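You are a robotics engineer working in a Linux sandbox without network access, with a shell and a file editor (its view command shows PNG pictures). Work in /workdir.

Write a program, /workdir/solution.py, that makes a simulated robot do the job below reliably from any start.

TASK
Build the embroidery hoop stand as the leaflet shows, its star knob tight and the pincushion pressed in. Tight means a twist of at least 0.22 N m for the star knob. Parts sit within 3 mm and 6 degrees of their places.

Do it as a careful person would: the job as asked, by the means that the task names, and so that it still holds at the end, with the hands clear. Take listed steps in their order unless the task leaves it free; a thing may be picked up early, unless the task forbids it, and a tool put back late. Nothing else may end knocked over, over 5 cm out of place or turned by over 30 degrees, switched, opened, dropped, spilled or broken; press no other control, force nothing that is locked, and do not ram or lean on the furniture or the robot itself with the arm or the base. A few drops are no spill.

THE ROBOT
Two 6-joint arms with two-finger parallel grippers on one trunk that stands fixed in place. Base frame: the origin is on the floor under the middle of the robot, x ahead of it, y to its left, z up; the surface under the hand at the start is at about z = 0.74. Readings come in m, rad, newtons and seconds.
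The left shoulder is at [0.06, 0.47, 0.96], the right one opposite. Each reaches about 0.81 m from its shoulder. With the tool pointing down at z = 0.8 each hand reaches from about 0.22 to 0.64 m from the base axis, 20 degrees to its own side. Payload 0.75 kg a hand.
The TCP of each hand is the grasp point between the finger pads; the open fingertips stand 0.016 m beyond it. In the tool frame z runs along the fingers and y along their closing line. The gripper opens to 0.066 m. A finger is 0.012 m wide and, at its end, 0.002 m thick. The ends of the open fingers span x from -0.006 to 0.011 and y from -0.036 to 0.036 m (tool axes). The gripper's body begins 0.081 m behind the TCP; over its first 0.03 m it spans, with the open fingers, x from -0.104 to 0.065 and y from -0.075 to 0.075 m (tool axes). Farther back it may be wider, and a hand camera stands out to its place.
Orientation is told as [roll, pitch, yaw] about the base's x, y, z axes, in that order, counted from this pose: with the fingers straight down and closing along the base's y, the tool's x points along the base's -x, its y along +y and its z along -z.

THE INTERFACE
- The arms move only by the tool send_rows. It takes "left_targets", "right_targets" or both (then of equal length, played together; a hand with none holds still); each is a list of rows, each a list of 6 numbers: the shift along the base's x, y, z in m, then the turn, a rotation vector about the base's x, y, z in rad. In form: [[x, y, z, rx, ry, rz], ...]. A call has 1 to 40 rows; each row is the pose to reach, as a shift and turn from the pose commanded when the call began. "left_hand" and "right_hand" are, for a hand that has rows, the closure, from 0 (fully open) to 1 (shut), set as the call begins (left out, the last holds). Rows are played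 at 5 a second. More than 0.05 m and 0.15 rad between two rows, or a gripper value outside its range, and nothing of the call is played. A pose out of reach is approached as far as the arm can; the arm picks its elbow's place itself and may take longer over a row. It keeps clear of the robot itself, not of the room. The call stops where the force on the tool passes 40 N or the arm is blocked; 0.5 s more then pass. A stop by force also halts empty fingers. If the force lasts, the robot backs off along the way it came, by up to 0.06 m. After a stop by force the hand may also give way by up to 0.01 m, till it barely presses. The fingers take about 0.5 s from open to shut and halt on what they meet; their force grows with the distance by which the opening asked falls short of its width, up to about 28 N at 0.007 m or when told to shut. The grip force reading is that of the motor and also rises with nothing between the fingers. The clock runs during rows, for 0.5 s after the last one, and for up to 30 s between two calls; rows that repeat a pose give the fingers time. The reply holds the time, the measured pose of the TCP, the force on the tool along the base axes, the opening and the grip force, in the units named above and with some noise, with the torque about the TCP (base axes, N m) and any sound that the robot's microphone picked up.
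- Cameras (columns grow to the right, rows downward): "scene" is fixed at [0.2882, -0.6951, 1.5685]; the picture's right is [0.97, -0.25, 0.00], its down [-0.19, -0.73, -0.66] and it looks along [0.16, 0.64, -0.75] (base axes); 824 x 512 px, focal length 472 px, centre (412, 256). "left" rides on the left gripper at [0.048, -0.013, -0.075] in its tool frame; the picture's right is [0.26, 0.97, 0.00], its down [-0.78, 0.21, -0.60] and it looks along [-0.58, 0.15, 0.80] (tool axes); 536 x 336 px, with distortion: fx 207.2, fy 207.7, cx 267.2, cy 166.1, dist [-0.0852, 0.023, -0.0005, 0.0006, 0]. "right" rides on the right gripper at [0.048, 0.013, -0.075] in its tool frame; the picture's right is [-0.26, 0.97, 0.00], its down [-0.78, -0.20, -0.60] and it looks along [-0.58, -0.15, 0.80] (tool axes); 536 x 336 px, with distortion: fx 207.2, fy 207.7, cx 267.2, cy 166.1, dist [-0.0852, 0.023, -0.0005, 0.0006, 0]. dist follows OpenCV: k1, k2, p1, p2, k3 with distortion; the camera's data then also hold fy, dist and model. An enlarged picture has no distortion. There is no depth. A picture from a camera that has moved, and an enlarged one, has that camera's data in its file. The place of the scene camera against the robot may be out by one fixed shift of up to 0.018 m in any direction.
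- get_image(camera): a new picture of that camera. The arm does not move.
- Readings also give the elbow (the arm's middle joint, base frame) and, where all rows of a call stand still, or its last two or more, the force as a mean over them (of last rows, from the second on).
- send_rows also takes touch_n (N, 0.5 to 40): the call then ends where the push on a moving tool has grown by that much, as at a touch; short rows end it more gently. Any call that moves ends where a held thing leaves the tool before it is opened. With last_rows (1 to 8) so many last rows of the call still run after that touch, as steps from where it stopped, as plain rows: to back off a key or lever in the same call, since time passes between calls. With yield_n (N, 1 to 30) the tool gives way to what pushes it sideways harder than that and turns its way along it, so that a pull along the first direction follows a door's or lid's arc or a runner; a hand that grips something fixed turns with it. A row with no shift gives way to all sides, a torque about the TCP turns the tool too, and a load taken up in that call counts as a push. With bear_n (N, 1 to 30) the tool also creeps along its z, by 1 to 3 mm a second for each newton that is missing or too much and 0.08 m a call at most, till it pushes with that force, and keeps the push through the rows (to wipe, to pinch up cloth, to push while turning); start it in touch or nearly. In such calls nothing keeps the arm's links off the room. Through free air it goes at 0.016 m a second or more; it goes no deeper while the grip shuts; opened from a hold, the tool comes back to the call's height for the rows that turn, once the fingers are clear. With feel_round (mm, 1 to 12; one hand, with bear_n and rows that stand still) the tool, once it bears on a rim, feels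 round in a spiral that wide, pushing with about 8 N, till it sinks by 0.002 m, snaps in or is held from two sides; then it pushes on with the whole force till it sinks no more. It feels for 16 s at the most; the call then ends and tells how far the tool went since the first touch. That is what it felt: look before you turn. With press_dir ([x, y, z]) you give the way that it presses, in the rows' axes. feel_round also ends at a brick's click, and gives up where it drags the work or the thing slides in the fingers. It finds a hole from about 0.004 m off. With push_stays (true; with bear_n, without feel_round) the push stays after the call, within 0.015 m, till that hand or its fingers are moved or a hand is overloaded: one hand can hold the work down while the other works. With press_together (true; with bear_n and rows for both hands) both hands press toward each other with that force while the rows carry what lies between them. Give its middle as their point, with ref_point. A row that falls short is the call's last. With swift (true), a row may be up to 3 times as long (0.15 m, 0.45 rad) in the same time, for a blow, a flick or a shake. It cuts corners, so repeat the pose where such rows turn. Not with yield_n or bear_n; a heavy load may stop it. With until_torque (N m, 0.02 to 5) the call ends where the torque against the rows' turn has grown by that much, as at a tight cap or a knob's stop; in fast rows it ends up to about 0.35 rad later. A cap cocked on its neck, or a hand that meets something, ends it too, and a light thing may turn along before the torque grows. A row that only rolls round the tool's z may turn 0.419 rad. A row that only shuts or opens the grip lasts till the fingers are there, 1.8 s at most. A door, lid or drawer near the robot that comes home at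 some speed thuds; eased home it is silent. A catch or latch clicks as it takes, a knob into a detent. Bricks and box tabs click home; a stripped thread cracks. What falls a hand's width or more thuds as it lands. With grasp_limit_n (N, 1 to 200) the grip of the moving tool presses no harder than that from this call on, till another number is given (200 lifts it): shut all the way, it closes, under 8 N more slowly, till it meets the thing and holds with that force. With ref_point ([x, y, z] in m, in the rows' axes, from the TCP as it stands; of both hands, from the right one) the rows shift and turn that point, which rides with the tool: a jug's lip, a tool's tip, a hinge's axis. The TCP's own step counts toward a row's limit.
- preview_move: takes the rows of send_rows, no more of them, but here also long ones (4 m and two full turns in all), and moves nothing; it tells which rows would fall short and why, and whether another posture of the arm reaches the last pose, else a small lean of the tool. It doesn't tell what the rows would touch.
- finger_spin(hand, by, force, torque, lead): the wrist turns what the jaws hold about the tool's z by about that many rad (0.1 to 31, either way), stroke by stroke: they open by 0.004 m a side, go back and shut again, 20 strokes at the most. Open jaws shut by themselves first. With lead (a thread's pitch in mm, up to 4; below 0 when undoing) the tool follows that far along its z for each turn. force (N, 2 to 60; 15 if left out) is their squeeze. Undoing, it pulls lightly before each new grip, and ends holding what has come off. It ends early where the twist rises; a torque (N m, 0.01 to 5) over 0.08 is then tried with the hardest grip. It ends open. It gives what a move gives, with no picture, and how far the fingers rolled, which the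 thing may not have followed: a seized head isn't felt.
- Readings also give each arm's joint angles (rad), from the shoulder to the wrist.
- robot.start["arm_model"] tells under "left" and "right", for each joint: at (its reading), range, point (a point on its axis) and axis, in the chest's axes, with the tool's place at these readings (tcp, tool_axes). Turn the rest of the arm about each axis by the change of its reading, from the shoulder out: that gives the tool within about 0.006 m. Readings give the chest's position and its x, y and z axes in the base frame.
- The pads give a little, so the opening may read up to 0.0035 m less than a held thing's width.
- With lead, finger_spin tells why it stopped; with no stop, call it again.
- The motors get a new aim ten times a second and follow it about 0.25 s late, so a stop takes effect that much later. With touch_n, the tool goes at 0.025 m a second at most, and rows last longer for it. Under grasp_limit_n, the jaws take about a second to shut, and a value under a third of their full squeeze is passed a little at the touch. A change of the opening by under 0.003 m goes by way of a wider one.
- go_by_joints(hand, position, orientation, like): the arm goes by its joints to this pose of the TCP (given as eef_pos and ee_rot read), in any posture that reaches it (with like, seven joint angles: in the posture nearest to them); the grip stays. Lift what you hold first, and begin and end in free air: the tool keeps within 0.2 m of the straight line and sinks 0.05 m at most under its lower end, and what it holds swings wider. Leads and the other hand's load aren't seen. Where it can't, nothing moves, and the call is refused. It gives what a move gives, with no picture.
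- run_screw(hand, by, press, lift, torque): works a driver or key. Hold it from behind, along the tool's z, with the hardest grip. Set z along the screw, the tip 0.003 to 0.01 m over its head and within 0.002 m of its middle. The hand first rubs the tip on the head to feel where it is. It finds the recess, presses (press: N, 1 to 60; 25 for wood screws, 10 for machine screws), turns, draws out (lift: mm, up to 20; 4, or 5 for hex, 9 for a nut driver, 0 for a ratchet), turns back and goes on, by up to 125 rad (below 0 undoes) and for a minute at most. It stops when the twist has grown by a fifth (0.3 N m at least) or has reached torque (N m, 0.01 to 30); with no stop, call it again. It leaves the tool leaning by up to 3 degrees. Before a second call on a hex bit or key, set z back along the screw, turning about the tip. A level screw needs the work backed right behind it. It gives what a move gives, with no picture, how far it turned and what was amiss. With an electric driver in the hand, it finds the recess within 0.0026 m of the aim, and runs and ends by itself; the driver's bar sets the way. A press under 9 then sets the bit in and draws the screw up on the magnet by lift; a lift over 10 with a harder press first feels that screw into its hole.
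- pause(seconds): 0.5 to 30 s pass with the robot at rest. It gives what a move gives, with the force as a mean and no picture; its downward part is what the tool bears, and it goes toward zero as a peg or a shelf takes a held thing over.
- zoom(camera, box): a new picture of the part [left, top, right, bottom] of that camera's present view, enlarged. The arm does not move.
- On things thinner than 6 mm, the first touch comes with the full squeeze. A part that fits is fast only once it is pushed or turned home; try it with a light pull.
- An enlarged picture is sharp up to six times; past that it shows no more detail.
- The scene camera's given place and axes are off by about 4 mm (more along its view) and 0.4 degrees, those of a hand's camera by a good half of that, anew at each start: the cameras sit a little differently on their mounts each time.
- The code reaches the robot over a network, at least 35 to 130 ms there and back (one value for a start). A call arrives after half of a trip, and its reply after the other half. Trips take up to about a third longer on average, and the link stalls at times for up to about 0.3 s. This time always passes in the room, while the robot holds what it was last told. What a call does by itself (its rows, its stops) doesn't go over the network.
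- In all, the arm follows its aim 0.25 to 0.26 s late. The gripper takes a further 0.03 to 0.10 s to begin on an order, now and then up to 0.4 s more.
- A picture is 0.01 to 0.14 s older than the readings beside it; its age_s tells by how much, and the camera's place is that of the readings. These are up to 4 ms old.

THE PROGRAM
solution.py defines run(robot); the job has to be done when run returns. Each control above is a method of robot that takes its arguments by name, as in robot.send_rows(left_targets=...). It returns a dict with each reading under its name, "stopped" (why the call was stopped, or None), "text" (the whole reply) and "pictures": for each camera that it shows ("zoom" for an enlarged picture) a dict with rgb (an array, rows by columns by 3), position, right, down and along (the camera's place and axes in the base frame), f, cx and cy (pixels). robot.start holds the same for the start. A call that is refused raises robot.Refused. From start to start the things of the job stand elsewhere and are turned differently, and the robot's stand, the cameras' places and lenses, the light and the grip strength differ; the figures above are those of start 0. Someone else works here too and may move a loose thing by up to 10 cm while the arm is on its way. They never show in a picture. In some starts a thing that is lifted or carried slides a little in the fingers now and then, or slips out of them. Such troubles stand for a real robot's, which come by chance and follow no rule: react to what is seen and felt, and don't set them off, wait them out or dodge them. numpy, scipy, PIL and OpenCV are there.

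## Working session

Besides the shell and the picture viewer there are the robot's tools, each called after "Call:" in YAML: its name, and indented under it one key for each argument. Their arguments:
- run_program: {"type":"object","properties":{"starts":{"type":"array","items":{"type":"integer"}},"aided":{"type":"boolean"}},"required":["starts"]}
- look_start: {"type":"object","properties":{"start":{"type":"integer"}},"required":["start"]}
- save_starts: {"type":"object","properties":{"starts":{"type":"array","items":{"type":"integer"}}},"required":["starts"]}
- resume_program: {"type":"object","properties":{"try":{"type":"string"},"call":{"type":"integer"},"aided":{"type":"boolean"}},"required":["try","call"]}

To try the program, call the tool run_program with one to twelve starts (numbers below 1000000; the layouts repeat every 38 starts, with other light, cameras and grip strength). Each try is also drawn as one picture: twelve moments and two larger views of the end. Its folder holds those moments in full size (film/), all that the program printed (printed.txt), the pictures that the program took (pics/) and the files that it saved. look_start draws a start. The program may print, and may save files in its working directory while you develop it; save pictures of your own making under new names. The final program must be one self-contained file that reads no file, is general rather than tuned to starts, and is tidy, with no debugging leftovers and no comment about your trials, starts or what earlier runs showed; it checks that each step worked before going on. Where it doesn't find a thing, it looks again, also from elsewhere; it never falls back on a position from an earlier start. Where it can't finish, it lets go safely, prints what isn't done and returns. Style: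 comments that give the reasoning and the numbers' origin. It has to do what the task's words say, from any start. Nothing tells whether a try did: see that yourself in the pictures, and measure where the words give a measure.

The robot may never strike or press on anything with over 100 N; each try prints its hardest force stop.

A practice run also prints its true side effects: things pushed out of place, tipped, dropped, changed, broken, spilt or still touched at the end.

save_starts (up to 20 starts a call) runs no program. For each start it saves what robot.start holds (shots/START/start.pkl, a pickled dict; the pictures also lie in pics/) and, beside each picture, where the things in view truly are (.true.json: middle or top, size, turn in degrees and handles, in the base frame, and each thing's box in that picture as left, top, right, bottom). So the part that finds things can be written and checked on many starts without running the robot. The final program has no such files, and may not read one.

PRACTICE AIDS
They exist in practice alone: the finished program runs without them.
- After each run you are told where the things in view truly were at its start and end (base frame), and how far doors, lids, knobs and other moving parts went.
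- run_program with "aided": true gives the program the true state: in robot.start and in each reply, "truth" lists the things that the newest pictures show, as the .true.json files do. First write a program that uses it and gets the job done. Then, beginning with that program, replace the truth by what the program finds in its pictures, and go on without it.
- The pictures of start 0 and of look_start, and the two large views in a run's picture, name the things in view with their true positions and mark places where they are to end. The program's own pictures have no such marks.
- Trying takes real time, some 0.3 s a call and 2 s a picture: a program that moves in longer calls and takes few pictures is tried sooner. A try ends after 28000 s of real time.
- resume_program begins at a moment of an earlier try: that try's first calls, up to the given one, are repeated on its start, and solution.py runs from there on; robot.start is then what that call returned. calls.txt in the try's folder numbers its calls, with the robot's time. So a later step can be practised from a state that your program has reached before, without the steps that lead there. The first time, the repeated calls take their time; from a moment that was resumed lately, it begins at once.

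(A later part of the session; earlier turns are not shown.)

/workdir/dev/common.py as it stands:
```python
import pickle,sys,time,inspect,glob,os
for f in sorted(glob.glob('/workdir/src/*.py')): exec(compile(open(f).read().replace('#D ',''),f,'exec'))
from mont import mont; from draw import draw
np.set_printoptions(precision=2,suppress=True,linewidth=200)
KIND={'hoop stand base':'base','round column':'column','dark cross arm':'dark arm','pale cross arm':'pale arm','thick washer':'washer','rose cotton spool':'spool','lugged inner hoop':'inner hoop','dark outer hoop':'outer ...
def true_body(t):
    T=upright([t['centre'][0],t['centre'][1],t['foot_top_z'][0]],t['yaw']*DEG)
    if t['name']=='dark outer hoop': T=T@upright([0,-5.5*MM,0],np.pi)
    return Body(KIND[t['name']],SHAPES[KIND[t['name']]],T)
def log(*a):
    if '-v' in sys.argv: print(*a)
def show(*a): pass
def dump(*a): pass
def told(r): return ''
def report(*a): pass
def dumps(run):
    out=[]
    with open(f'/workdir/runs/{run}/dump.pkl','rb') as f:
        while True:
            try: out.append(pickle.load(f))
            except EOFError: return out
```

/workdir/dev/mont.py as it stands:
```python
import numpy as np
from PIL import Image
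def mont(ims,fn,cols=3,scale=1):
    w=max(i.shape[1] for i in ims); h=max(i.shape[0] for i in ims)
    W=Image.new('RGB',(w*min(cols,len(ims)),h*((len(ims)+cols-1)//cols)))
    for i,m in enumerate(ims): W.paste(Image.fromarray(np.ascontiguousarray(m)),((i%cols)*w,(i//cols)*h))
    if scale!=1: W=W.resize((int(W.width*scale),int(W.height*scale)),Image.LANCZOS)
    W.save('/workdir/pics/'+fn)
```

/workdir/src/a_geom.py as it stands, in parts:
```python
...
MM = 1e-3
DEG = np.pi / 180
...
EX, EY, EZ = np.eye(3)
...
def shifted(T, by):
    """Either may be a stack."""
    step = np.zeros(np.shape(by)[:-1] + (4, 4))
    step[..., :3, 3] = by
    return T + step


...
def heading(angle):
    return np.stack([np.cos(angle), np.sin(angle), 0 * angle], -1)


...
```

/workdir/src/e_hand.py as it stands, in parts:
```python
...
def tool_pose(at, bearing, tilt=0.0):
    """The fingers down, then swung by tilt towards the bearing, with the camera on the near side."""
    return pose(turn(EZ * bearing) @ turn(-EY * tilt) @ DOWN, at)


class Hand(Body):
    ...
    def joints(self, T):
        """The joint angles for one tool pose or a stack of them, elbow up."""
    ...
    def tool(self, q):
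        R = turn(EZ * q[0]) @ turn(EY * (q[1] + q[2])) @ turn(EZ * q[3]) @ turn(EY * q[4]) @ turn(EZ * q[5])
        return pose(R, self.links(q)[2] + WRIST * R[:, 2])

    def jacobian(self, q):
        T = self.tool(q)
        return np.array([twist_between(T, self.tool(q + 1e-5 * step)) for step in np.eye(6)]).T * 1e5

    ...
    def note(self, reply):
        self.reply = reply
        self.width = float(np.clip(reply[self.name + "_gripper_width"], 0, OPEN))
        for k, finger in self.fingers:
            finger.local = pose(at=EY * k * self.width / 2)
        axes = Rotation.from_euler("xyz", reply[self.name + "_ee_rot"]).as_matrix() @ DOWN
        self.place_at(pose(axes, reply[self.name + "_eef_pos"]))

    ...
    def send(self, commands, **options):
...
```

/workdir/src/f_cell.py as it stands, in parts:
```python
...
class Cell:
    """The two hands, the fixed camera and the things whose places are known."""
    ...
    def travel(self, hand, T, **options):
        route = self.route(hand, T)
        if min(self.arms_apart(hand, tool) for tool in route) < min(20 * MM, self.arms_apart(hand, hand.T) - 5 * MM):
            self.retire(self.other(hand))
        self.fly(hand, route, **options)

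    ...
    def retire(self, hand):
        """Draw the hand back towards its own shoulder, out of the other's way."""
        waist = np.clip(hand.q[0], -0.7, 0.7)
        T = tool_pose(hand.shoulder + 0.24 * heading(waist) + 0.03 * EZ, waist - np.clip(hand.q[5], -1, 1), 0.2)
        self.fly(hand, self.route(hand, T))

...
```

```bash
cd /workdir; cat src/j_work.py src/k_job.py; cat dev/e9.py dev/devlib.py dev/build.sh dev/e10.py
```

```text
# ---------------------------------------------------------------- handling

class Handler(Planner):
    """Picks things up, sets them down and fits them on, going by what the hands' cameras see."""

    def offset(self, part, seat):
        """The twist from the seat to where the part is."""
        return twist_between(nearest_alike(part, seat.T, part.T), part.T)

    def glance(self, hand, part):
        """Look at a loose part with the hand that is about to take it."""
        view = self.snap(hand.camera, part.centre + (part.points - part.centre) * (1 + 0.012 / part.shape.radius))
        before, sigma = part.local, 3 * MM / part.shape.radius / DEG
        doubt = spread(2, 0.2, sigma, 0.3) if tilt_of(part.T) < 1 * DEG else spread(2, sigma / 2)
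        search([view], [part], part, doubt * 1.5, self.blockers)
        fit = Fit([view], [part], {hand: hand.uncertainty(hand.q), part: doubt}, self.blockers, (2.5, 1.2, 0.6), {part: before})
        #D show(fit, [view], 'glance ' + part.name); log('   glance', part.name, np.array(fit.support(part)), 'drift', twist_between(hand.truly(hand.q, hand.errors), hand.T) / spread(1, 1), 'moved', twist_between(before, part.local) / spread(1, 1))
        if fit.support(part)[0] < 0.4:
            part.local = before
            raise Trouble(f"the {part.name} is not where it was")
        hand.believe()

    def reach_for(self, hand, part, tool, openings):
        """Bring the fingers to this pose at the part, as far open as there is room for."""
        hold, out = inverse(part.T) @ tool, way_out(tool)
        clear = (part.points @ out).max() - carry(tool, EZ * 16 * MM) @ out + 12 * MM
        self.travel(hand, hand.raised(shifted(tool, out * clear), 15 * MM), **hand.jaws(OPEN))
        self.glance(hand, part)
        tool = nearest_alike(part, part.T, tool @ inverse(hold)) @ hold
        room = np.array([self.clearance(tool[None], gripper_skin(round(width / MM) + 3), self.standing(part))[0]
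                         for width in openings])
        opening = openings[room > min(room.max() - 0.1 * MM, 0)].max()
        for _ in range(3):
            hand.approach(tool, out, free=room.max() > 2 * MM, **hand.jaws(opening))
            miss = twist_between(tool, hand.T)
            #D log('   at grip', miss / spread(1, 1), 'open %.0f room %.1f' % (hand.width / MM, room.max() / MM))
            if length(miss[:2]) < 2 * MM and abs(miss[2]) < 1.3 * MM:
                break
        if length(miss[:3]) > 4 * MM:
            raise Trouble(f"the fingers do not get round the {part.name}")
        return tool

    def pick(self, part, move):
        hand, width = move.hand, move.grip.width
        tool = self.reach_for(hand, part, move.pick, width + np.array([10, 14, 18, 22]) * MM)
        hand.set_jaws(0)
        #D log('   gripped %.1f of %.1f' % (hand.width / MM, width / MM), twist_between(tool, hand.T) / spread(1, 1), 't', hand.reply['time_s'])
        if not -4.5 * MM < hand.width - width < 3 * MM:
            raise Trouble(f"the jaws shut to {hand.width / MM:.0f} mm on the {part.name}")
        meant = inverse(tool) @ part.T
        hand.held, hand.held_width = part, hand.width
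        part.attach(hand)
        part.local = shifted(part.local, (meant - part.local)[1, 3] * EY)  # the jaws centre it

    def release(self, hand, onto=None):
        part, hand.held = hand.held, None
        part.attach(onto)
        hand.set_jaws(hand.width + 14 * MM)
        hand.rise(part.points[:, 2].max() - carry(hand.T, EZ * 16 * MM)[2] + 15 * MM)

    def spot(self, hand, points):
        """Bring the other hand's camera to where it sees the points from the side."""
        spotter, middle = self.other(hand), points.mean(0)
        towards = np.arctan2(*(middle - spotter.shoulder)[1::-1])
        tools = [spotter.viewing(middle, towards + aside * DEG, tilt * DEG, distance)
                 for aside in range(-60, 61, 20) for tilt in (23, 38, 51) for distance in (0.2, 0.26, 0.32)]
        if unit(carry(inverse(spotter.T), middle) - spotter.camera.local[:3, 3]) @ SIGHT > 0.9:
            tools.append(spotter.T)
        tools = np.array(tools)
        eyes = (tools @ spotter.camera.local)[:, :3, 3]
        ways = unit(eyes - middle)
        cost = spotter.strain(tools) + 3 * length(eyes - middle) + ways[:, 2] \
            + (ways @ unit(hand.camera.T[:3, 3] - middle)) ** 2 + 0.3 * (length(eyes - spotter.camera.T[:3, 3]) > MM)
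        cost[self.clearance(tools, gripper_skin(66), self.standing()) < 15 * MM] = np.inf
        best, least = None, np.inf
        for i in np.argsort(cost):
            if cost[i] < least and min(self.arms_apart(spotter, tools[i], shifted(hand.T, -drop * EZ)) for drop in (0, 0.07)) > 20 * MM:
                hidden = hidden_from(eyes[i], points, self.standing() + hand.pieces).mean()
                if cost[i] + 2 * hidden < least:
                    best, least = tools[i], cost[i] + 2 * hidden
        #D log('   spot %.2f' % least, best is not None and (best @ spotter.camera.local)[:3, 3] - middle)
        if best is None:
            raise Trouble("there is no place to watch from")
        if length(twist_between(best, spotter.T)) > 1e-6:
            if min(self.arms_apart(spotter, tool) for tool in self.route(spotter, best)) < 10 * MM:
                self.retire(spotter)
            self.fly(spotter, self.route(spotter, best), **spotter.jaws(OPEN))

    def joint_points(self, part, seat, height):
        """Points round the lower end of the part, this high over its seat, and round what it is about to meet."""
        points = carry(seat.T, part.shape.points[part.shape.points[:, 2] < 25 * MM][::3]) + height * EZ
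        return np.vstack([points + 10 * MM * EZ, points - 20 * MM * EZ])

    def watch(self, part, seat, wide=False):
        """Find the part against what carries its seat, with both hands' cameras."""
        ground = seat.chain()[-1]
        built = [body for body in self.things if ground in body.chain() and body is not part]
        points = np.vstack([ground.points, part.points]) if wide else self.joint_points(part, seat, self.offset(part, seat)[2])
        views = [self.snap(hand.camera, points) for hand in self.hands]
        free = {hand: hand.uncertainty(hand.q) if wide else spread(0.8, 0.15) for hand in self.hands}
        if wide:
            before = ground.local
            free[ground] = lying(2, 1)
            search(views, built, ground, lying(4, 2), self.blockers)
            fit = Fit(views, built, free, self.blockers, priors={ground: before})
            if fit.support(*built)[0] < 0.4:
                #D show(fit, views, ''); log('   ground lost', fit.support(*built))
                ground.local = before
                raise Moved(ground)
        search(views, [part], part, spread(2, 2 * MM / min(part.shape.radius, 0.04) / DEG), self.blockers, (2, 1.5, 0.8, 0.5))
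        free |= {body: spread(0.3, 0.2, 0.7, 0.1) for body in built if body is not ground} | {part: spread(1.5, 3)}
        fit = Fit(views, built + [part], free, self.blockers, (2, 1.2, 0.8, 0.5))
        #D show(fit, views, ''); log('   watch', 'WIDE' * wide, 'off', self.offset(part, seat) / spread(1, 1), 'sup', np.array([fit.support(*b, view=v)[0] for b in ([part], built) for v in views]), 'drift', *[twist_between(h.truly(h.q, h.errors), h.T)[:3] / MM for h in self.hands])
        for hand in self.hands:
            hand.believe()
        if fit.support(part)[0] < 0.3:
            raise Trouble(f"the {part.name} is not seen where it should be")
        return self.offset(part, seat)

    def lower(self, hand, seat, height, free, **options):
        """Bring the held part down to this height straight above its seat."""
        part = hand.held
        goal = shifted(nearest_alike(part, seat.T, part.T), height * EZ)
        hand.approach(goal @ inverse(part.local), free=free, **options)
        #D log('     lower %.1f' % (height / MM), self.offset(part, seat) / spread(1, 1), 'F', hand.reply[hand.name + '_wrist_force'], 'w %.1f' % (hand.width / MM), 't', hand.reply['time_s'])
        return self.offset(part, seat)

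    def feel_round(self, hand, seat):
        hand.send([hand.command] * 2, bear_n=4, feel_round=3, press_dir=[0, 0, -1])
        #D log('     felt', self.offset(hand.held, seat) / spread(1, 1), 't', hand.reply['time_s'], told(hand.reply))
        hand.anchor()

    def insert(self, part, move):
        """Put the held part on its seat, one gate after the other."""
        hand, seat = move.hand, move.seat
        # The first look is from above the post, as someone may have moved the base meanwhile.
        self.travel(hand, hand.raised(move.put, max(seat.headroom, TABLE_Z + 0.1 - seat.T[2, 3] - seat.short) + 4 * MM))
        self.spot(hand, self.joint_points(part, seat, seat.gates[0]))
        self.watch(part, seat, wide=True)
        self.lower(hand, seat, seat.gates[0] + 5 * MM, free=True)
        self.watch(part, seat)
        if part.name == "knob":
            self.lower(hand, seat, seat.gates[0] + 2 * MM, free=True, run_up=8 * MM)
            self.lower(hand, seat, seat.gates[0] - 5 * MM, free=False)
            return
        for gate in seat.gates:
            for attempt in range(9):
                if self.offset(part, seat)[2] < gate - 2.5 * MM:
                    break
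                self.lower(hand, seat, gate + 2 * MM, free=True, run_up=8 * MM)
                if self.lower(hand, seat, gate - 5 * MM, free=False)[2] > gate - 2.5 * MM:
                    self.watch(part, seat)
                    if attempt % 3 == 2 and part.name != "inner hoop":
                        self.feel_round(hand, seat)
                        self.watch(part, seat)
            else:
                raise Trouble(f"the {part.name} does not go on")
        self.lower(hand, seat, seat.short - 2 * MM, free=False, run_up=0)

    def set_down(self, part, move):
        hand = move.hand
        self.travel(hand, hand.raised(move.put, 25 * MM))
        self.lower(hand, move.seat, -1.5 * MM, free=False)
        self.release(hand)
        part.local = upright((*part.T[:2, 3], move.seat.T[2, 3]), yaw_of(part.T))

    def shove(self, arm):
        hand, tool, shift = self.plan_shove(arm)
        tool = self.reach_for(hand, arm, tool, np.zeros(1))
        hand.line(shifted(tool, shift + 4 * MM * unit(shift * [1, 1, 0])), 3 * MM)  # the slot leaves 4 mm of play
        hand.rise(0.04)
        arm.local = shifted(arm.T, shift)
        self.find_again(arm)

    def carry_out(self, part, move):
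        #D move.hand and log('== carry', part.name, 'cost %.1f' % move.cost, move.hand.name, 'tilt %.0f' % (tilt_of(move.grip.hold @ pose(DOWN)) / DEG), 'from', part.T[:3, 3], 'to', move.seat.T[:3, 3], 'gates' * len(move.seat.gates[:1]), time.strftime('%T'))
        if move.cost == np.inf:
            raise Lost(f"no hand gets the {part.name} to its place")
        self.pick(part, move)
        move.hand.rise(25 * MM, 6 * MM)
        if move.seat.parent:
            self.insert(part, move)
        else:
            self.set_down(part, move)


# ---------------------------------------------------------------- the job

class LegTops(Seat):
    """The inner hoop's seat, which goes by how the four legs stand."""

    def __init__(self, base, legs):
        super().__init__(base, 0, [10])
        self.legs = legs

    @property
    def T(self):
        tops = np.array([carry(leg.T, EZ * 92 * MM) for leg in self.legs])
        spokes = (tops - tops.mean(0)) @ [1, 1j, 0]
        return upright(tops.mean(0) - EZ * 10 * MM, np.angle((spokes ** 4).sum()) / 4)


class Builder(Handler):
    """The steps of the leaflet."""

    def fit(self, part, seat, finish=None):
        for attempt in range(4):
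            try:
                move = self.plan(part, seat, REGRIP_COST * (1 + attempt))
                if move.cost > 12 and part.name.endswith("arm") and self.options(part)[0].min() > 4:
                    self.shove(part)
                    continue
                self.carry_out(part, move)
                if move.seat is seat and finish:
                    finish(move.hand, part, seat)
                if move.seat.parent:
                    self.release(move.hand, move.seat.parent)
                    self.watch(part, move.seat)
                if move.seat is seat:
                    return
            except Trouble as trouble:
                #D log('TROUBLE', trouble)
                self.recover(part, trouble)
        raise Lost(f"the {part.name} did not go on")

    def recover(self, part, trouble):
        for hand in self.hands:
            if hand.held and hand.width > hand.held_width - 4 * MM:
                raise Lost(str(trouble))
            if hand.held:
                hand.held = None
                part.attach(None)
            hand.set_jaws(min(hand.width + 14 * MM, OPEN))
            hand.rise(0.05)
        self.find_again(part)

    def press_home(self, hand, part, seat):
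        self.watch(part, seat)
        for depth in (10, 20):
            self.lower(hand, seat, -depth * MM, free=False, run_up=0)
            #D log(told(hand.reply))
            self.watch(part, seat)
        self.lower(hand, seat, 0, free=False, run_up=0)

    def tighten(self, hand, knob, seat):
        self.watch(knob, seat)
        self.retire(self.other(hand))
        for _ in range(4):
            hand.note(self.robot.finger_spin(hand=hand.name, by=31, torque=0.35, lead=1.25))
            hand.command = None
            #D log('   spin', self.offset(knob, seat) / spread(1, 1), hand.q, hand.reply['time_s'], hand.reply[hand.name + '_torque'], hand.width, told(hand.reply))
            if "twist" in hand.reply["text"].lower():
                break

    def slide_base(self, base, seats):
        for attempt in range(4):
            path, crowded = self.plan_slide(base)
            shift = path[-1].points[0] - base.points[0]
            if length(shift) < 8 * MM or attempt and length(shift) < 20 * MM and not crowded:
                return
            try:
                for part in crowded:
                    if part.name in ("spool", "pincushion") and self.plan(part, seats[part.name], np.inf).cost < 8:
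                        self.fit(part, seats[part.name], self.press_home if part.name == "pincushion" else None)
                    else:
                        move = self.plan_aside(part, path)
                        if move.cost > 8 and part.name.endswith("arm"):
                            self.shove(part)
                            move = self.plan_aside(part, path)
                        self.carry_out(part, move)
                part = base
                goal = Seat(None, path[-1].T[:3, 3] / MM, yaw=yaw_of(path[-1].T))
                move = self.best_carry(base, self.options(base), self.options(base, goal), goal)
                #D log('== drag', move.cost, move.hand.name, 'tilt %.0f' % (tilt_of(move.grip.hold @ pose(DOWN)) / DEG))
                if move.cost == np.inf:
                    raise Lost("no hand reaches the base")
                self.pick(base, move)
                move.hand.line(goal.T @ inverse(base.local), 6 * MM)
                #D log('   dragged', self.offset(base, goal) / spread(1, 1), move.hand.reply[move.hand.name + '_wrist_force'])
                self.release(move.hand)
                self.settle(base)
                self.glance(move.hand, base)
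                return
            except Trouble as trouble:
                #D log('TROUBLE', trouble)
                self.recover(part, trouble)

    def build(self):
        base, dark, pale, inner = (self.all(name)[0] for name in ("base", "dark arm", "pale arm", "inner hoop"))
        legs = self.all("leg")
        seats = {
            "spool": Seat(base, (*PIN, 24), [30]),
            "pincushion": Seat(base, (*SOCKET, 11.6), [12.4]),
            "column": Seat(base, (*POST, 24), [67, 49]),
            "dark arm": Seat(base, (*POST, 60), [31, 13]),
            "pale arm": Seat(dark, 0, [24, 14, 7], np.pi / 2),
            "washer": Seat(base, (*POST, 74), [17.2]),
            "knob": Seat(base, (*POST, 80), [11.2], short=10, only=SPINNING),
        }
        self.slide_base(base, seats)
        for name, seat in seats.items():
            if self.all(name)[0].parent is None:
                self.fit(self.all(name)[0], seat, {"pincushion": self.press_home, "knob": self.tighten}.get(name))
        holes = [Seat(arm, (x, 0, 3), [TENONS["leg"]]) for arm in (dark, pale) for x in (LEG_CIRCLE, -LEG_CIRCLE)]
        shoulder = min((hand.shoulder for hand in self.hands), key=lambda at: length(at - legs[0].centre))
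        holes.sort(key=lambda hole: -length(hole.T[:3, 3] - shoulder))
        for leg, hole in zip(sorted(legs, key=lambda leg: length(leg.centre - base.centre)), holes):
            self.fit(leg, hole)
        self.fit(inner, LegTops(base, legs))
        self.fit(self.all("outer hoop")[0], Seat(inner, (0, 0, 3), [14], yaw_of(base.T) - yaw_of(inner.T), short=9))


def run(robot):
    c=Builder(Spy(robot)); log(time.strftime('%T'))
    try:
        c.take_stock(); c.build()
    except Exception: log(traceback.format_exc()[-700:])
    log('END',max(h.reply['time_s'] for h in c.hands),'pics',c.robot.n,'cpu %.0f'%time.process_time(),time.strftime('%T'))
import pickle, time, traceback
np.set_printoptions(precision=2, suppress=True, linewidth=200)
LOG=open('log.txt','a')
def log(*a): print(*a,file=LOG,flush=True)
NSHOW=[0]
def show(fit,views,label):
    ims=[]
    for view in views:
        m=(255*(view.rgb/255.)**.7).astype('uint8')
        for t in fit.traces:
            if t.view is not view: continue
            P,gap,cr=t.match(0.6); uv=view.project(P)[0]; k=max(1,int(1/max(np.median(t.share)*1.5,.1)))
            for (u,v),c in list(zip(uv,cr))[::k]: cv2.circle(m,(int((u-.5)*16),int((v-.5)*16)),10,(0,255,0) if c>.4 else (0,120,255),-1,cv2.LINE_AA,4)
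        if view.camera.T[2,1]>0: m=m[::-1,::-1]
        ims.append(cv2.resize(m,(536,332)))
    if len(ims)>2: ims+=[0*ims[0]]*(len(ims)%2); m=np.vstack([np.hstack(ims[i:i+2]) for i in range(0,len(ims),2)])
    else: m=np.hstack(ims)
    NSHOW[0]+=1; cv2.imwrite('v%03d.jpg'%NSHOW[0],m[...,::-1],[cv2.IMWRITE_JPEG_QUALITY,92]); print('v%d'%NSHOW[0],end='',file=LOG)
KIND={'hoop stand base':'base','round column':'column','dark cross arm':'dark arm','pale cross arm':'pale arm','thick washer':'washer','rose cotton spool':'spool','lugged inner hoop':'inner hoop','dark outer hoop':'outer hoop','hoop leg':'leg','star knob':'knob','pincushion':'pincushion','hoop parts board':'board','leg parts board':'board'}
def true_body(t):
    T=upright([t['centre'][0],t['centre'][1],t['foot_top_z'][0]],t['yaw']*DEG)
    if t['name']=='dark outer hoop': T=T@upright([0,-5.5*MM,0],np.pi)
    return Body(KIND[t['name']],SHAPES[KIND[t['name']]],T)
def dump(*a):
    with open('dump.pkl','ab') as f: pickle.dump(a,f)
def told(r): return ' | '.join(l for l in r['text'].splitlines() if not l.startswith(('left_','right_','chest','time_s')))
TRUTH={}
class Spy:
    def __init__(s,r): s.r=r; s.n=0
    def __getattr__(s,k): return getattr(s.r,k)
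    def zoom(s,**k):
        r=s.r.zoom(**k); s.n+=1; tr=[t for t in r.get('truth') or [] if t['name'] in KIND]
        for t in tr: TRUTH[t['name'],round(t['centre'][1]/.03) if t['name']=='hoop leg' else 0]=t
        return r
def report(c,views):
    log('brink',c.brink*1000,'views',len(views),'missing',c.missing(),'t',c.hands[1].reply['time_s'],time.strftime('%T'))
    if not TRUTH: return log('; '.join('%s %.2f %s %.0f'%(b.name,b.merit,(b.centre/MM).round(),tilt_of(b.T)/DEG) for b in c.things))
    near=lambda b,m: min([t for t in TRUTH.values() if KIND[t['name']]==b.name],key=lambda t:length((b.centre-m-t['centre'])[:2]))
    m=(c.things[0].centre-near(c.things[0],0)['centre'])*[1,1,0]
    A=np.array([b.centre for b in c.things]); B=np.array([near(b,m)['centre'] for b in c.things]); a,b=A@[1,1j,0],B@[1,1j,0]
    rot=(b[0]-b[1])/(a[0]-a[1]); e=(a-a[:2].mean())*rot/abs(rot)-(b-b[:2].mean()); E=np.c_[e.real,e.imag,(A-B)[:,2]*[x.name!='board' for x in c.things]]
    log('STOCK','; '.join('%s %.2f'%(b.name,b.merit)+' %s tilt %.0f/%d'%((e/MM).round(),tilt_of(b.T)/DEG,near(b,m)['tilt']) for b,e in zip(c.things,E) if b.merit<SURE or length(e)>3*MM or abs(tilt_of(b.T)/DEG-near(b,m)['tilt'])>2))
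#!/bin/sh
# usage: build.sh [dev tail file]; lines marked "#D " are live in dev builds and dropped from the final one
cd /workdir
if [ -n "$1" ]; then cat src/*.py | sed 's/#D //' > solution.py; cat dev/devlib.py dev/$1 >> solution.py; else cat src/*.py | grep -v '#D ' > solution.py; fi
python -m py_compile solution.py && rm -rf __pycache__; date +%T
def run(robot):
    c=Cell(robot); rng=np.random.default_rng(int(c.hands[0].T[0,3]*1e4)); h=c.hands[1]; c.retire(c.hands[0])
    for reach,tilt in ((.56,0),(.68,35)):
        c.travel(h,tool_pose(h.shoulder+reach*heading(.85)-.06*EZ,.85,tilt*DEG))
        cmd=h.joints(h.command); sag=np.array([0,5+20*np.sin(h.q[1]),11,0,0,0])*1e-3; big=np.array([20,35,35,25,25,30])*1e-3
        for i in range(100):
            on=rng.random(6)<.55; before=h.q; new=np.where(on,h.q-sag+rng.uniform(-1,1,6)*big,cmd if i%2 else h.q-sag)
            if i%10==0: home=before if i==0 else home; new=home-sag
            rows=[new]
            if i>=55:
                way=rng.choice([-1,1],6)*on; new=np.where(on,home,h.q)-sag+way*BAND
                rows=[new-way*(2*BAND+rng.uniform(4,25,6)*1e-3)]*(1+i%2)+[new]
            h.send([h.tool(q) for q in rows]); after=h.q; t=h.reply['time_s']
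            if i%3==0: h.note(robot.pause(seconds=.5))
            dump(tilt,i,cmd,before,rows,after,h.q,on,t); cmd=new
```

```bash
cd /workdir
cat > dev/e11.py <<'E'
def run(robot):
    c=Cell(robot); rng=np.random.default_rng(int(c.hands[0].T[0,3]*1e4)); h=c.hands[1]; c.retire(c.hands[0])
    K=np.array([5.5,12,8.5,2.5,2,5])*1e-3
    sag=lambda q: np.array([0,5+20*np.sin(q[1]),10,0,0,0])*1e-3
    for reach,tilt in ((.46,0),(.56,0),(.67,35)):
        home=tool_pose(h.shoulder+reach*heading(.85)-.08*EZ,.85,tilt*DEG)
        c.travel(h,shifted(home,.02*EZ))
        for i in range(9):
            T=shifted(home,np.r_[rng.uniform(-6,6,2),0]*MM); rec=[]
            def go(rows,label):
                h.send([h.tool(a) for a in rows]); rec.append((label,rows[-1].copy(),h.q,h.T[:3,3]-T[:3,3],h.reply['time_s']))
                for k in range(3*(i<2)):
                    h.note(robot.pause(seconds=.5)); rec.append(('pause',rows[-1].copy(),h.q,h.T[:3,3]-T[:3,3],h.reply['time_s']))
            rows=[]; last=h.q; way=np.zeros(6)
            for z in (20,20,14,9,5,2.5,2.5):
                q=h.joints(shifted(T,z*MM*EZ)); way=np.clip(way+(q-last)/1e-3,-1,1); rows.append(q-sag(q)+K*way); last=q
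            go(rows,'hover'); a=rows[-1]
            for k in range(4):
                J=h.jacobian(h.q)[:3]; d=np.linalg.solve(J[:,[1,3,4]],T[:3,3]-h.T[:3,3])
                for j,dj in ((3,d[1]),(4,d[2])):
                    if abs(dj)>1e-3:
                        a[j]+=dj+K[j]*(np.sign(dj)-way[j]); way[j]=np.sign(dj)
                rec.append(('want',d,None,None,0))
                go([a]*(1+i%2),'wrist')
            J=h.jacobian(h.q)[:3]; d=np.linalg.solve(J[:,[1,3,4]],T[:3,3]-h.T[:3,3]); rec.append(('want',d,None,None,0))
            a[1]+=d[0]+4*MM/abs(J[2,1])
            go([a]*2,'peck')
            dump(reach,tilt,i,rec)
E
sh dev/build.sh e11.py
```

```text
19:38:59
```

Call:
run_program:
  starts: [4,18,2]
  aided: true

```text
start 4: the program ran to its end; ended at 306 s after 276 calls; force stops 0; side effects: none; picture: runs/018_start4/film.png
truly, at the start (base frame, m): hoop stand base middle [0.519, -0.062, 0.785], turned 174.0 degrees; round column middle [0.413, -0.52, 0.758], turned -10.0 degrees; dark cross arm middle [0.424, 0.203, 0.763], turned -88.0 degrees; pale cross arm middle [0.347, 0.133, 0.763], turned -114.0 degrees; thick washer middle [0.57, -0.195, 0.743], turned 179.0 degrees; rose cotton spool middle [0.334, -0.212, 0.76], turned 136.0 degrees; lugged inner hoop middle [0.556, 0.291, 0.764], turned 178.0 degrees; dark outer hoop middle [0.554, -0.349, 0.763], turned -140.0 degrees; hoop leg middle [0.435, -0.255, 0.791], turned -90.0 degrees; hoop leg middle [0.435, -0.315, 0.791], turned -90.0 degrees; hoop leg middle [0.435, -0.375, 0.791], turned -90.0 degrees; hoop leg middle [0.435, -0.435, 0.791], turned -90.0 degrees; star knob middle [0.378, -0.275, 0.767], turned -130.0 degrees; pincushion middle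 [0.55, -0.345, 0.768], turned -90.0 degrees; hoop parts board middle [0.489, 0.205, 0.748], turned -88.0 degrees; leg parts board middle [0.495, -0.345, 0.755], turned -90.0 degrees
truly, at the end (base frame, m): hoop stand base middle [0.519, -0.062, 0.785], turned 174.0 degrees; round column middle [0.413, -0.52, 0.758], turned -10.0 degrees; dark cross arm middle [0.424, 0.203, 0.763], turned -88.0 degrees; pale cross arm middle [0.347, 0.133, 0.763], turned -114.0 degrees; thick washer middle [0.57, -0.195, 0.743], turned 179.0 degrees; rose cotton spool middle [0.334, -0.212, 0.76], turned 136.0 degrees; lugged inner hoop middle [0.556, 0.291, 0.764], turned 178.0 degrees; dark outer hoop middle [0.554, -0.349, 0.763], turned -140.0 degrees; hoop leg middle [0.435, -0.255, 0.791], turned -90.0 degrees; hoop leg middle [0.435, -0.315, 0.791], turned -90.0 degrees; hoop leg middle [0.435, -0.375, 0.791], turned -90.0 degrees; hoop leg middle [0.435, -0.435, 0.791], turned -90.0 degrees; star knob middle [0.378, -0.275, 0.767], turned -130.0 degrees; pincushion middle [0.55, -0.345, 0.768], turned -90.0 degrees; hoop parts board middle [0.489, 0.205, 0.748], turned -88.0 degrees; hoop stand leaflet middle [0.816, 0.032, 0.873], turned -104.0 degrees

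start 18: the program ran to its end; ended at 301 s after 276 calls; force stops 0; side effects: none; picture: runs/018_start18/film.png
truly, at the start (base frame, m): hoop stand base middle [0.484, -0.008, 0.785], turned 3.0 degrees; round column middle [0.316, -0.084, 0.758], turned -60.0 degrees; dark cross arm middle [0.402, 0.231, 0.763], turned -90.0 degrees; pale cross arm middle [0.339, 0.23, 0.763], turned -90.0 degrees; thick washer middle [0.35, -0.205, 0.759], turned -171.0 degrees; rose cotton spool middle [0.343, -0.307, 0.776], turned -36.0 degrees; lugged inner hoop middle [0.562, 0.217, 0.764], turned 91.0 degrees; dark outer hoop middle [0.539, -0.269, 0.763], turned -140.0 degrees; hoop leg middle [0.42, -0.175, 0.791], turned -90.0 degrees; hoop leg middle [0.42, -0.235, 0.791], turned -90.0 degrees; hoop leg middle [0.42, -0.295, 0.791], turned -90.0 degrees; hoop leg middle [0.42, -0.355, 0.791], turned -90.0 degrees; star knob middle [0.318, 0.001, 0.751], turned 41.0 degrees; pincushion middle [0.535, -0.265, 0.768], turned -90.0 degrees; hoop parts board middle [0.467, 0.231, 0.748], turned -90.0 degrees; leg parts board middle [0.48, -0.265, 0.755], turned -90.0 degrees
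truly, at the end (base frame, m): hoop stand base middle [0.484, -0.008, 0.785], turned 3.0 degrees; round column middle [0.316, -0.084, 0.758], turned -60.0 degrees; dark cross arm middle [0.402, 0.231, 0.763], turned -90.0 degrees; pale cross arm middle [0.339, 0.23, 0.763], turned -90.0 degrees; thick washer middle [0.35, -0.205, 0.759], turned -171.0 degrees; rose cotton spool middle [0.343, -0.307, 0.776], turned -36.0 degrees; lugged inner hoop middle [0.562, 0.217, 0.764], turned 91.0 degrees; dark outer hoop middle [0.539, -0.269, 0.763], turned -140.0 degrees; hoop leg middle [0.42, -0.175, 0.791], turned -90.0 degrees; hoop leg middle [0.42, -0.235, 0.791], turned -90.0 degrees; hoop leg middle [0.42, -0.295, 0.791], turned -90.0 degrees; hoop leg middle [0.42, -0.355, 0.791], turned -90.0 degrees; star knob middle [0.318, 0.001, 0.751], turned 41.0 degrees; pincushion middle [0.535, -0.265, 0.768], turned -90.0 degrees; hoop parts board middle [0.467, 0.231, 0.748], turned -90.0 degrees; hoop stand leaflet middle [0.792, -0.072, 0.873], turned -87.0 degrees

start 2: the program ran to its end; ended at 299 s after 276 calls; force stops 0; side effects: none; picture: runs/018_start2/film.png
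truly, at the start (base frame, m): hoop stand base middle [0.568, -0.073, 0.785], turned -123.0 degrees; round column middle [0.368, 0.0, 0.758], turned 169.0 degrees; dark cross arm middle [0.482, 0.21, 0.763], turned -92.0 degrees; pale cross arm middle [0.413, 0.238, 0.763], turned 95.0 degrees; thick washer middle [0.406, -0.307, 0.759], turned 166.0 degrees; rose cotton spool middle [0.378, -0.462, 0.76], turned -83.0 degrees; lugged inner hoop middle [0.597, 0.177, 0.764], turned 86.0 degrees; dark outer hoop middle [0.605, -0.353, 0.763], turned -141.0 degrees; hoop leg middle [0.487, -0.258, 0.791], turned -90.0 degrees; hoop leg middle [0.486, -0.318, 0.791], turned -90.0 degrees; hoop leg middle [0.486, -0.378, 0.791], turned -90.0 degrees; hoop leg middle [0.485, -0.438, 0.791], turned -90.0 degrees; star knob middle [0.392, -0.086, 0.751], turned -6.0 degrees; pincushion middle [0.601, -0.349, 0.768], turned -90.0 degrees; hoop parts board middle [0.547, 0.208, 0.748], turned -92.0 degrees; leg parts board middle [0.546, -0.348, 0.755], turned -90.0 degrees
truly, at the end (base frame, m): hoop stand base middle [0.568, -0.073, 0.785], turned -123.0 degrees; round column middle [0.368, 0.0, 0.758], turned 169.0 degrees; dark cross arm middle [0.482, 0.21, 0.763], turned -92.0 degrees; pale cross arm middle [0.413, 0.238, 0.763], turned 95.0 degrees; thick washer middle [0.406, -0.307, 0.759], turned 166.0 degrees; rose cotton spool middle [0.378, -0.462, 0.76], turned -83.0 degrees; lugged inner hoop middle [0.597, 0.177, 0.764], turned 86.0 degrees; dark outer hoop middle [0.605, -0.353, 0.763], turned -141.0 degrees; hoop leg middle [0.487, -0.258, 0.791], turned -90.0 degrees; hoop leg middle [0.486, -0.318, 0.791], turned -90.0 degrees; hoop leg middle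 [0.486, -0.378, 0.791], turned -90.0 degrees; hoop leg middle [0.485, -0.438, 0.791], turned -90.0 degrees; star knob middle [0.392, -0.086, 0.751], turned -6.0 degrees; pincushion middle [0.601, -0.349, 0.768], turned -90.0 degrees; hoop parts board middle [0.547, 0.208, 0.748], turned -92.0 degrees; hoop stand leaflet middle [0.891, -0.093, 0.873], turned -76.0 degrees
```

```bash
cd /workdir/dev; grep -n "def dumps" -A8 common.py; cat > t.py <<'E'
import pickle,numpy as np
np.set_printoptions(precision=1,suppress=True,linewidth=200)
def dumps(r):
    f=open('/workdir/runs/%s/dump.pkl'%r,'rb')
    while 1:
        try: yield pickle.load(f)
        except EOFError: return
for reach,tilt,i,rec in dumps('018_start4'):
    if i==0 or (i==1 and tilt):
        print(reach,tilt,i); last=None
        for l,a,q,p,t in rec:
            if l=='want': print('    want',a*1e3); continue
            print('  %-6s'%l,p*1e3,'' if last is None else (q-last)*1e3,'%.1f'%t); last=q
E
python t.py
```

```text
16:def dumps(run):
17-    out=[]
18-    with open(f'/workdir/runs/{run}/dump.pkl','rb') as f:
19-        while True:
20-            try: out.append(pickle.load(f))
21-            except EOFError: return outTraceback (most recent call last):
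  File "/workdir/dev/t.py", line 8, in <module>
    for reach,tilt,i,rec in dumps('018_start4'):
        ^^^^^^^^^^^^^^^^
ValueError: too many values to unpack (expected 4)
```

```bash
cd /workdir/dev; sed -i "s/for reach,tilt,i,rec in dumps('018_start4'):/for reach,tilt,i,rec in [d for d in dumps('018_start4') if len(d)==4]:/" t.py; python t.py
```

```text
0.46 0 0
  hover  [-1.3 -0.3  0.7]  8.6
  pause  [-1.3 -0.5  0.4] [-0.3  1.2 -0.9 -0.   1.7 -0.3] 9.6
  pause  [-1.3 -0.7  0.2] [-0.3 -0.2  1.   0.  -0.9  1.7] 10.7
  pause  [-1.1 -0.9  0. ] [-0.6  0.2  0.4 -0.  -0.6 -0.6] 11.8
    want [-0.  -1.  -7.1]
  wrist  [-0.1  0.2 -1.1] [ 0.4  3.  -1.  -1.1 -7.   0.8] 12.6
  pause  [ 0.   0.2 -1.3] [-0.2 -0.7  2.   0.  -3.2 -0.2] 13.7
  pause  [ 0.   0.1 -1.4] [-0.1  1.1 -1.5 -0.   2.4 -0.1] 14.8
  pause  [ 0.   0.1 -1.5] [ 0.   0.1  0.1  0.  -0.3 -0. ] 15.9
    want [-3.3 -0.1  1.6]
  wrist  [-0.2 -0.4 -1.7] [-0.4 -0.1  0.8 -0.   1.2 -0.4] 16.7
  pause  [-0.3 -0.5 -1.8] [ 0.   0.9 -1.2 -0.   2.3  0. ] 17.8
  pause  [-0.3 -0.7 -2. ] [-0.3 -0.2  1.  -0.  -0.9 -0.3] 18.9
  pause  [-0.4 -0.7 -2.1] [ 0.2 -0.1  0.5  0.  -0.4  0.2] 20.0
    want [-4.6  1.1 -2.2]
  wrist  [-0.9 -1.1 -2.1] [-0.2 -0.1  0.2  1.1  2.9 -0.6] 20.8
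  pause  [-0.8 -1.1 -2.1] [-0.2  0.2 -0.3 -0.   0.1 -0.2] 21.9
  pause  [-0.7 -1.  -2.1] [-0.   0.4 -0.7 -0.   0.3 -0. ] 23.0
  pause  [-0.6 -1.  -2.1] [-0.2  0.2 -0.3 -0.   0.1 -0.2] 24.1
    want [-4.6  1.4 -4. ]
  wrist  [ 0.1 -0.4 -2.1] [ 0.2 -0.3  0.4 -1.1 -5.2  0.6] 24.9
  pause  [ 0.2 -0.4 -2.1] [-0.2  0.2 -0.3 -0.   0.1 -0.2] 25.9
  pause  [ 0.2 -0.4 -2.2] [ 0.   0.1  0.1  0.  -0.3 -0. ] 27.0
  pause  [ 0.2 -0.3 -2.2] [ 0.1  0.2 -0.4  0.   0.2  0.1] 28.1
    want [-4.8  2.2  1.4]
  peck   [ 0.7  0.3 -2.4] [ 0.   0.2  0.4  0.  -4.6  0. ] 29.1
  pause  [ 0.6  0.2 -2.6] [ 0.  -0.2  1.   0.  -0.8  0. ] 30.2
  pause  [ 0.6  0.1 -2.7] [-0.1 -0.1  0.5  0.  -0.4 -0.1] 31.3
  pause  [ 0.5  0.1 -2.9] [ 0.2  1.3 -1.5 -0.   2.2  0.2] 32.4
0.56 0 0
  hover  [0.1 0.1 2.3]  109.4
  pause  [-0.1 -0.   2. ] [ 0.1  1.2 -1.2  0.   2.   0.1] 110.5
  pause  [-0.2 -0.3  1.8] [-0.2 -1.4  3.3 -0.  -1.9 -0.2] 111.6
  pause  [-0.3 -0.3  1.6] [ 0.1 -0.2  1.1  0.  -0.9  0.1] 112.7
    want [ 2.9  0.2 -3.3]
  wrist  [-0.4 -0.2 -0.3] [ 0.2  5.5 -3.9  0.   2.4 -0.8] 113.5
  pause  [-0.5 -0.2 -0.5] [ 0.1 -0.2  1.1  0.  -0.9  0.1] 114.6
  pause  [-0.5 -0.1 -0.6] [ 0.1  0.5 -0.5  0.   0.1  0.1] 115.7
  pause  [-0.6 -0.1 -0.7] [ 0.5  1.8 -3.1 -1.   3.3 -0.4] 116.8
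    want [-1.3 -1.7 -1.9]
  wrist  [-1.1 -0.8 -1.1] [-0.2 -1.1  3.4  0.   0.7 -0.2] 117.5
  pause  [-1.2 -0.7 -1.2] [ 0.3  0.1  0.1  0.  -0.2  0.3] 118.6
  pause  [-1.1 -0.6 -1.2] [-0.   0.7 -1.4 -0.   0.6 -0. ] 119.7
  pause  [-1.1 -0.5 -1.2] [ 0.1  0.4 -0.7  0.   0.3  0.1] 120.8
    want [-2.2 -2.2 -4.7]
  wrist  [ 0.2  0.3 -1.5] [ 0.3 -0.5  1.9 -3.1 -9.4  0.7] 121.6
  pause  [ 0.2  0.3 -1.6] [ 0.   0.1  0.2 -0.  -0.3  0. ] 122.7
  pause  [ 0.1  0.3 -1.8] [ 0.1 -0.2  1.1  0.  -0.8  0.1] 123.8
  pause  [ 0.   0.3 -1.8] [ 0.1  0.7 -1.3  0.   1.6  0.1] 124.9
    want [-3.2 -0.7  2.4]
  wrist  [ 0.   0.4 -2.3] [ 0.1  0.7  0.3 -0.  -1.   0.1] 125.7
  pause  [-0.1  0.4 -2.5] [ 0.1 -0.2  1.   0.  -0.8  0.1] 126.8
  pause  [-0.2  0.3 -2.6] [ 0.  -0.7  1.6 -0.  -0.9  0. ] 127.9
  pause  [-0.2  0.3 -2.7] [ 0.   0.1  0.2 -0.  -0.3  0. ] 129.0
    want [-4.8 -1.5  2.4]
  peck   [-0.6 -0.1 -5.3] [ 0.1  1.   6.8  0.  -5.8  0.1] 130.0
  pause  [-0.7 -0.2 -5.5] [ 0.  -0.6  1.8 -0.  -1.2  0. ] 131.1
  pause  [-0.8 -0.2 -5.5] [ 0.1 -0.3  0.6  0.  -0.3  0.1] 132.2
  pause  [-0.8 -0.2 -5.6] [ 0.   0.1  0.2 -0.  -0.3  0. ] 133.3
0.67 35 0
  hover  [-0.7 -1.3 -0.1]  209.7
  pause  [-0.8 -1.3 -0.4] [-0.2  1.3 -2.3  1.7  2.9 -1.4] 210.8
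  pause  [-1.1 -1.4 -0.8] [ 0.3 -0.9  3.  -0.2 -2.2  0.4] 211.9
  pause  [-1.2 -1.4 -1.1] [ 0.1  0.   1.  -0.1 -1.   0.2] 212.9
    want [  0.3  -0.2 -11.5]
  wrist  [0.3 0.3 0. ] [  0.    1.7  -2.4  -0.2 -11.3   0.1] 213.8
  pause  [ 0.2  0.3 -0.3] [ 0.1  0.   1.  -0.1 -1.   0.2] 214.8
  pause  [-0.   0.2 -0.7] [ 0.2 -0.6  2.4 -0.1 -1.9  0.2] 215.9
  pause  [-0.   0.2 -0.9] [ 0.   0.2  0.3 -0.  -0.5  0. ] 217.0
    want [-1.6 -1.2  1.6]
  wrist  [ 0.4 -0.7 -1. ] [-0.1 -1.2  2.2 -6.   0.   0.3] 217.8
  pause  [ 0.3 -0.8 -1.4] [ 0.7  1.1 -1.5 -3.6  2.4  3.2] 218.9
  pause  [ 0.3 -0.6 -1.8] [ 0.2  1.2 -0.8 -0.2 -0.3  0.3] 220.0
  pause  [ 0.2 -0.7 -2. ] [ 0.   0.9 -1.7  0.   2.9 -0. ] 221.1
    want [-2.8  4.3 -1.2]
  wrist  [-1.5  0.4 -2.3] [-0.  -1.2  3.3 15.1 -2.3 -1.4] 221.9
  pause  [-1.6  0.5 -2.4] [ 0.3  0.2  0.  -0.2 -0.2  0.4] 223.0
  pause  [-1.6  0.5 -2.5] [-0.   1.4 -3.1  0.   3.7 -0. ] 224.1
  pause  [-1.6  0.5 -2.6] [ 0.   0.1  0.1  0.  -0.2 -0. ] 225.2
    want [ -3.4 -11.7  -2.5]
  wrist  [ 0.2  0.1 -2.2] [ -0.1   0.6  -0.5 -11.7  -4.9  -4.5] 226.0
  pause  [ 0.3  0.  -2.4] [-0.3  0.2  0.4  0.2 -0.5 -0.4] 227.1
  pause  [ 0.3 -0.1 -2.6] [-0.5 -0.1  1.   2.2 -0.8 -3.7] 228.2
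  pause  [ 0.3 -0.2 -2.9] [-0.1 -0.   1.1  0.1 -1.1 -0.2] 229.3
    want [-4.7  2.5  2.6]
  peck   [-0.3 -0.8 -5. ] [ 0.1 -1.   8.7 -0.1 -6.7  0.2] 230.3
  pause  [-0.4 -0.9 -5.2] [ 0.9 -0.4  1.5 -4.7 -1.   5.1] 231.4
  pause  [-0.5 -0.9 -5.4] [ 0.1  1.2 -2.4 -0.1  3.2  0.1] 232.5
  pause  [-0.4 -0.9 -5.4] [-0.1  0.3 -0.6  0.1  0.3 -0.2] 233.6
0.67 35 1
  hover  [-0.7 -1.1  1. ]  235.6
  pause  [-0.7 -1.3  0.7] [-0.1  1.4 -2.8 -0.6  4.4 -0.4] 236.7
  pause  [-0.6 -1.3  0.5] [-0.1  0.5 -0.3  0.1 -0.2 -0.2] 237.7
  pause  [-0.6 -1.5  0.2] [-0.2 -0.3  1.6  0.2 -1.3 -0.4] 238.8
    want [  2.1   4.1 -10.4]
  wrist  [-0.8 -0.9 -2.7] [-0.5  5.3 -0.5  6.7 -3.9 -5.5] 239.8
  pause  [-0.6 -0.8 -2.7] [ 0.1 -0.3  1.3 -0.9 -3.   1.5] 240.9
  pause  [-0.6 -0.9 -2.8] [-0.3  0.9 -2.2  1.1  3.3 -2. ] 242.0
  pause  [-0.5 -1.  -2.9] [-0.3  0.1  0.2  0.2 -0.3 -0.4] 243.1
    want [-3.5  2.2 -4.9]
  wrist  [ 0.1  0.4 -2.1] [ -0.5  -1.    3.4   6.7 -13.4  -4.1] 244.1
  pause  [ 0.1  0.3 -2.2] [-0.1 -0.2  0.7  0.1 -0.5 -0.2] 245.2
  pause  [ 0.2  0.2 -2.4] [-0.3  0.2  0.3  0.2 -0.5 -0.4] 246.3
  pause  [ 0.2  0.1 -2.5] [ 0.3  0.3 -0.7 -2.1  1.3  3.5] 247.4
    want [-4.3  0.5  3.3]
  wrist  [-0.4 -0.8 -3.9] [ 0.   0.5  1.5 -1.4  4.  -0.5] 248.4
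  pause  [-0.4 -1.  -4. ] [-0.2  0.6 -1.6  0.2  3.  -0.3] 249.4
  pause  [-0.3 -1.  -4.1] [-0.1  0.4 -0.4  0.1  0.  -0.2] 250.5
  pause  [-0.3 -1.1 -4.3] [-0.1 -0.1  0.8  0.1 -0.8 -0.2] 251.6
    want [-5.9  3.9 -3.3]
  wrist  [ 0.6 -0.2 -3.5] [ -0.   -0.6   2.   -0.3 -10.4   3.4] 252.6
  pause  [ 0.5 -0.3 -3.7] [ 0.4 -0.4  1.4 -2.2 -1.1  3.7] 253.7
  pause  [ 0.6 -0.4 -3.9] [-0.3  0.2  0.3  0.2 -0.5 -0.4] 254.8
  pause  [ 0.6 -0.4 -3.9] [0. 0. 0. 0. 0. 0.] 255.9
    want [-6.5  5.5  3.8]
  peck   [ 0.7 -0.5 -4. ] [-0.3  0.1  0.2  0.2 -0.3 -0.4] 256.9
  pause  [ 0.7 -0.5 -4. ] [0. 0. 0. 0. 0. 0.] 258.0
  pause  [ 0.7 -0.3 -3.9] [ 0.2  0.5 -1.3 -0.2  0.8  0.4] 259.1
  pause  [ 0.7 -0.3 -3.9] [0. 0. 0. 0. 0. 0.] 260.2
```

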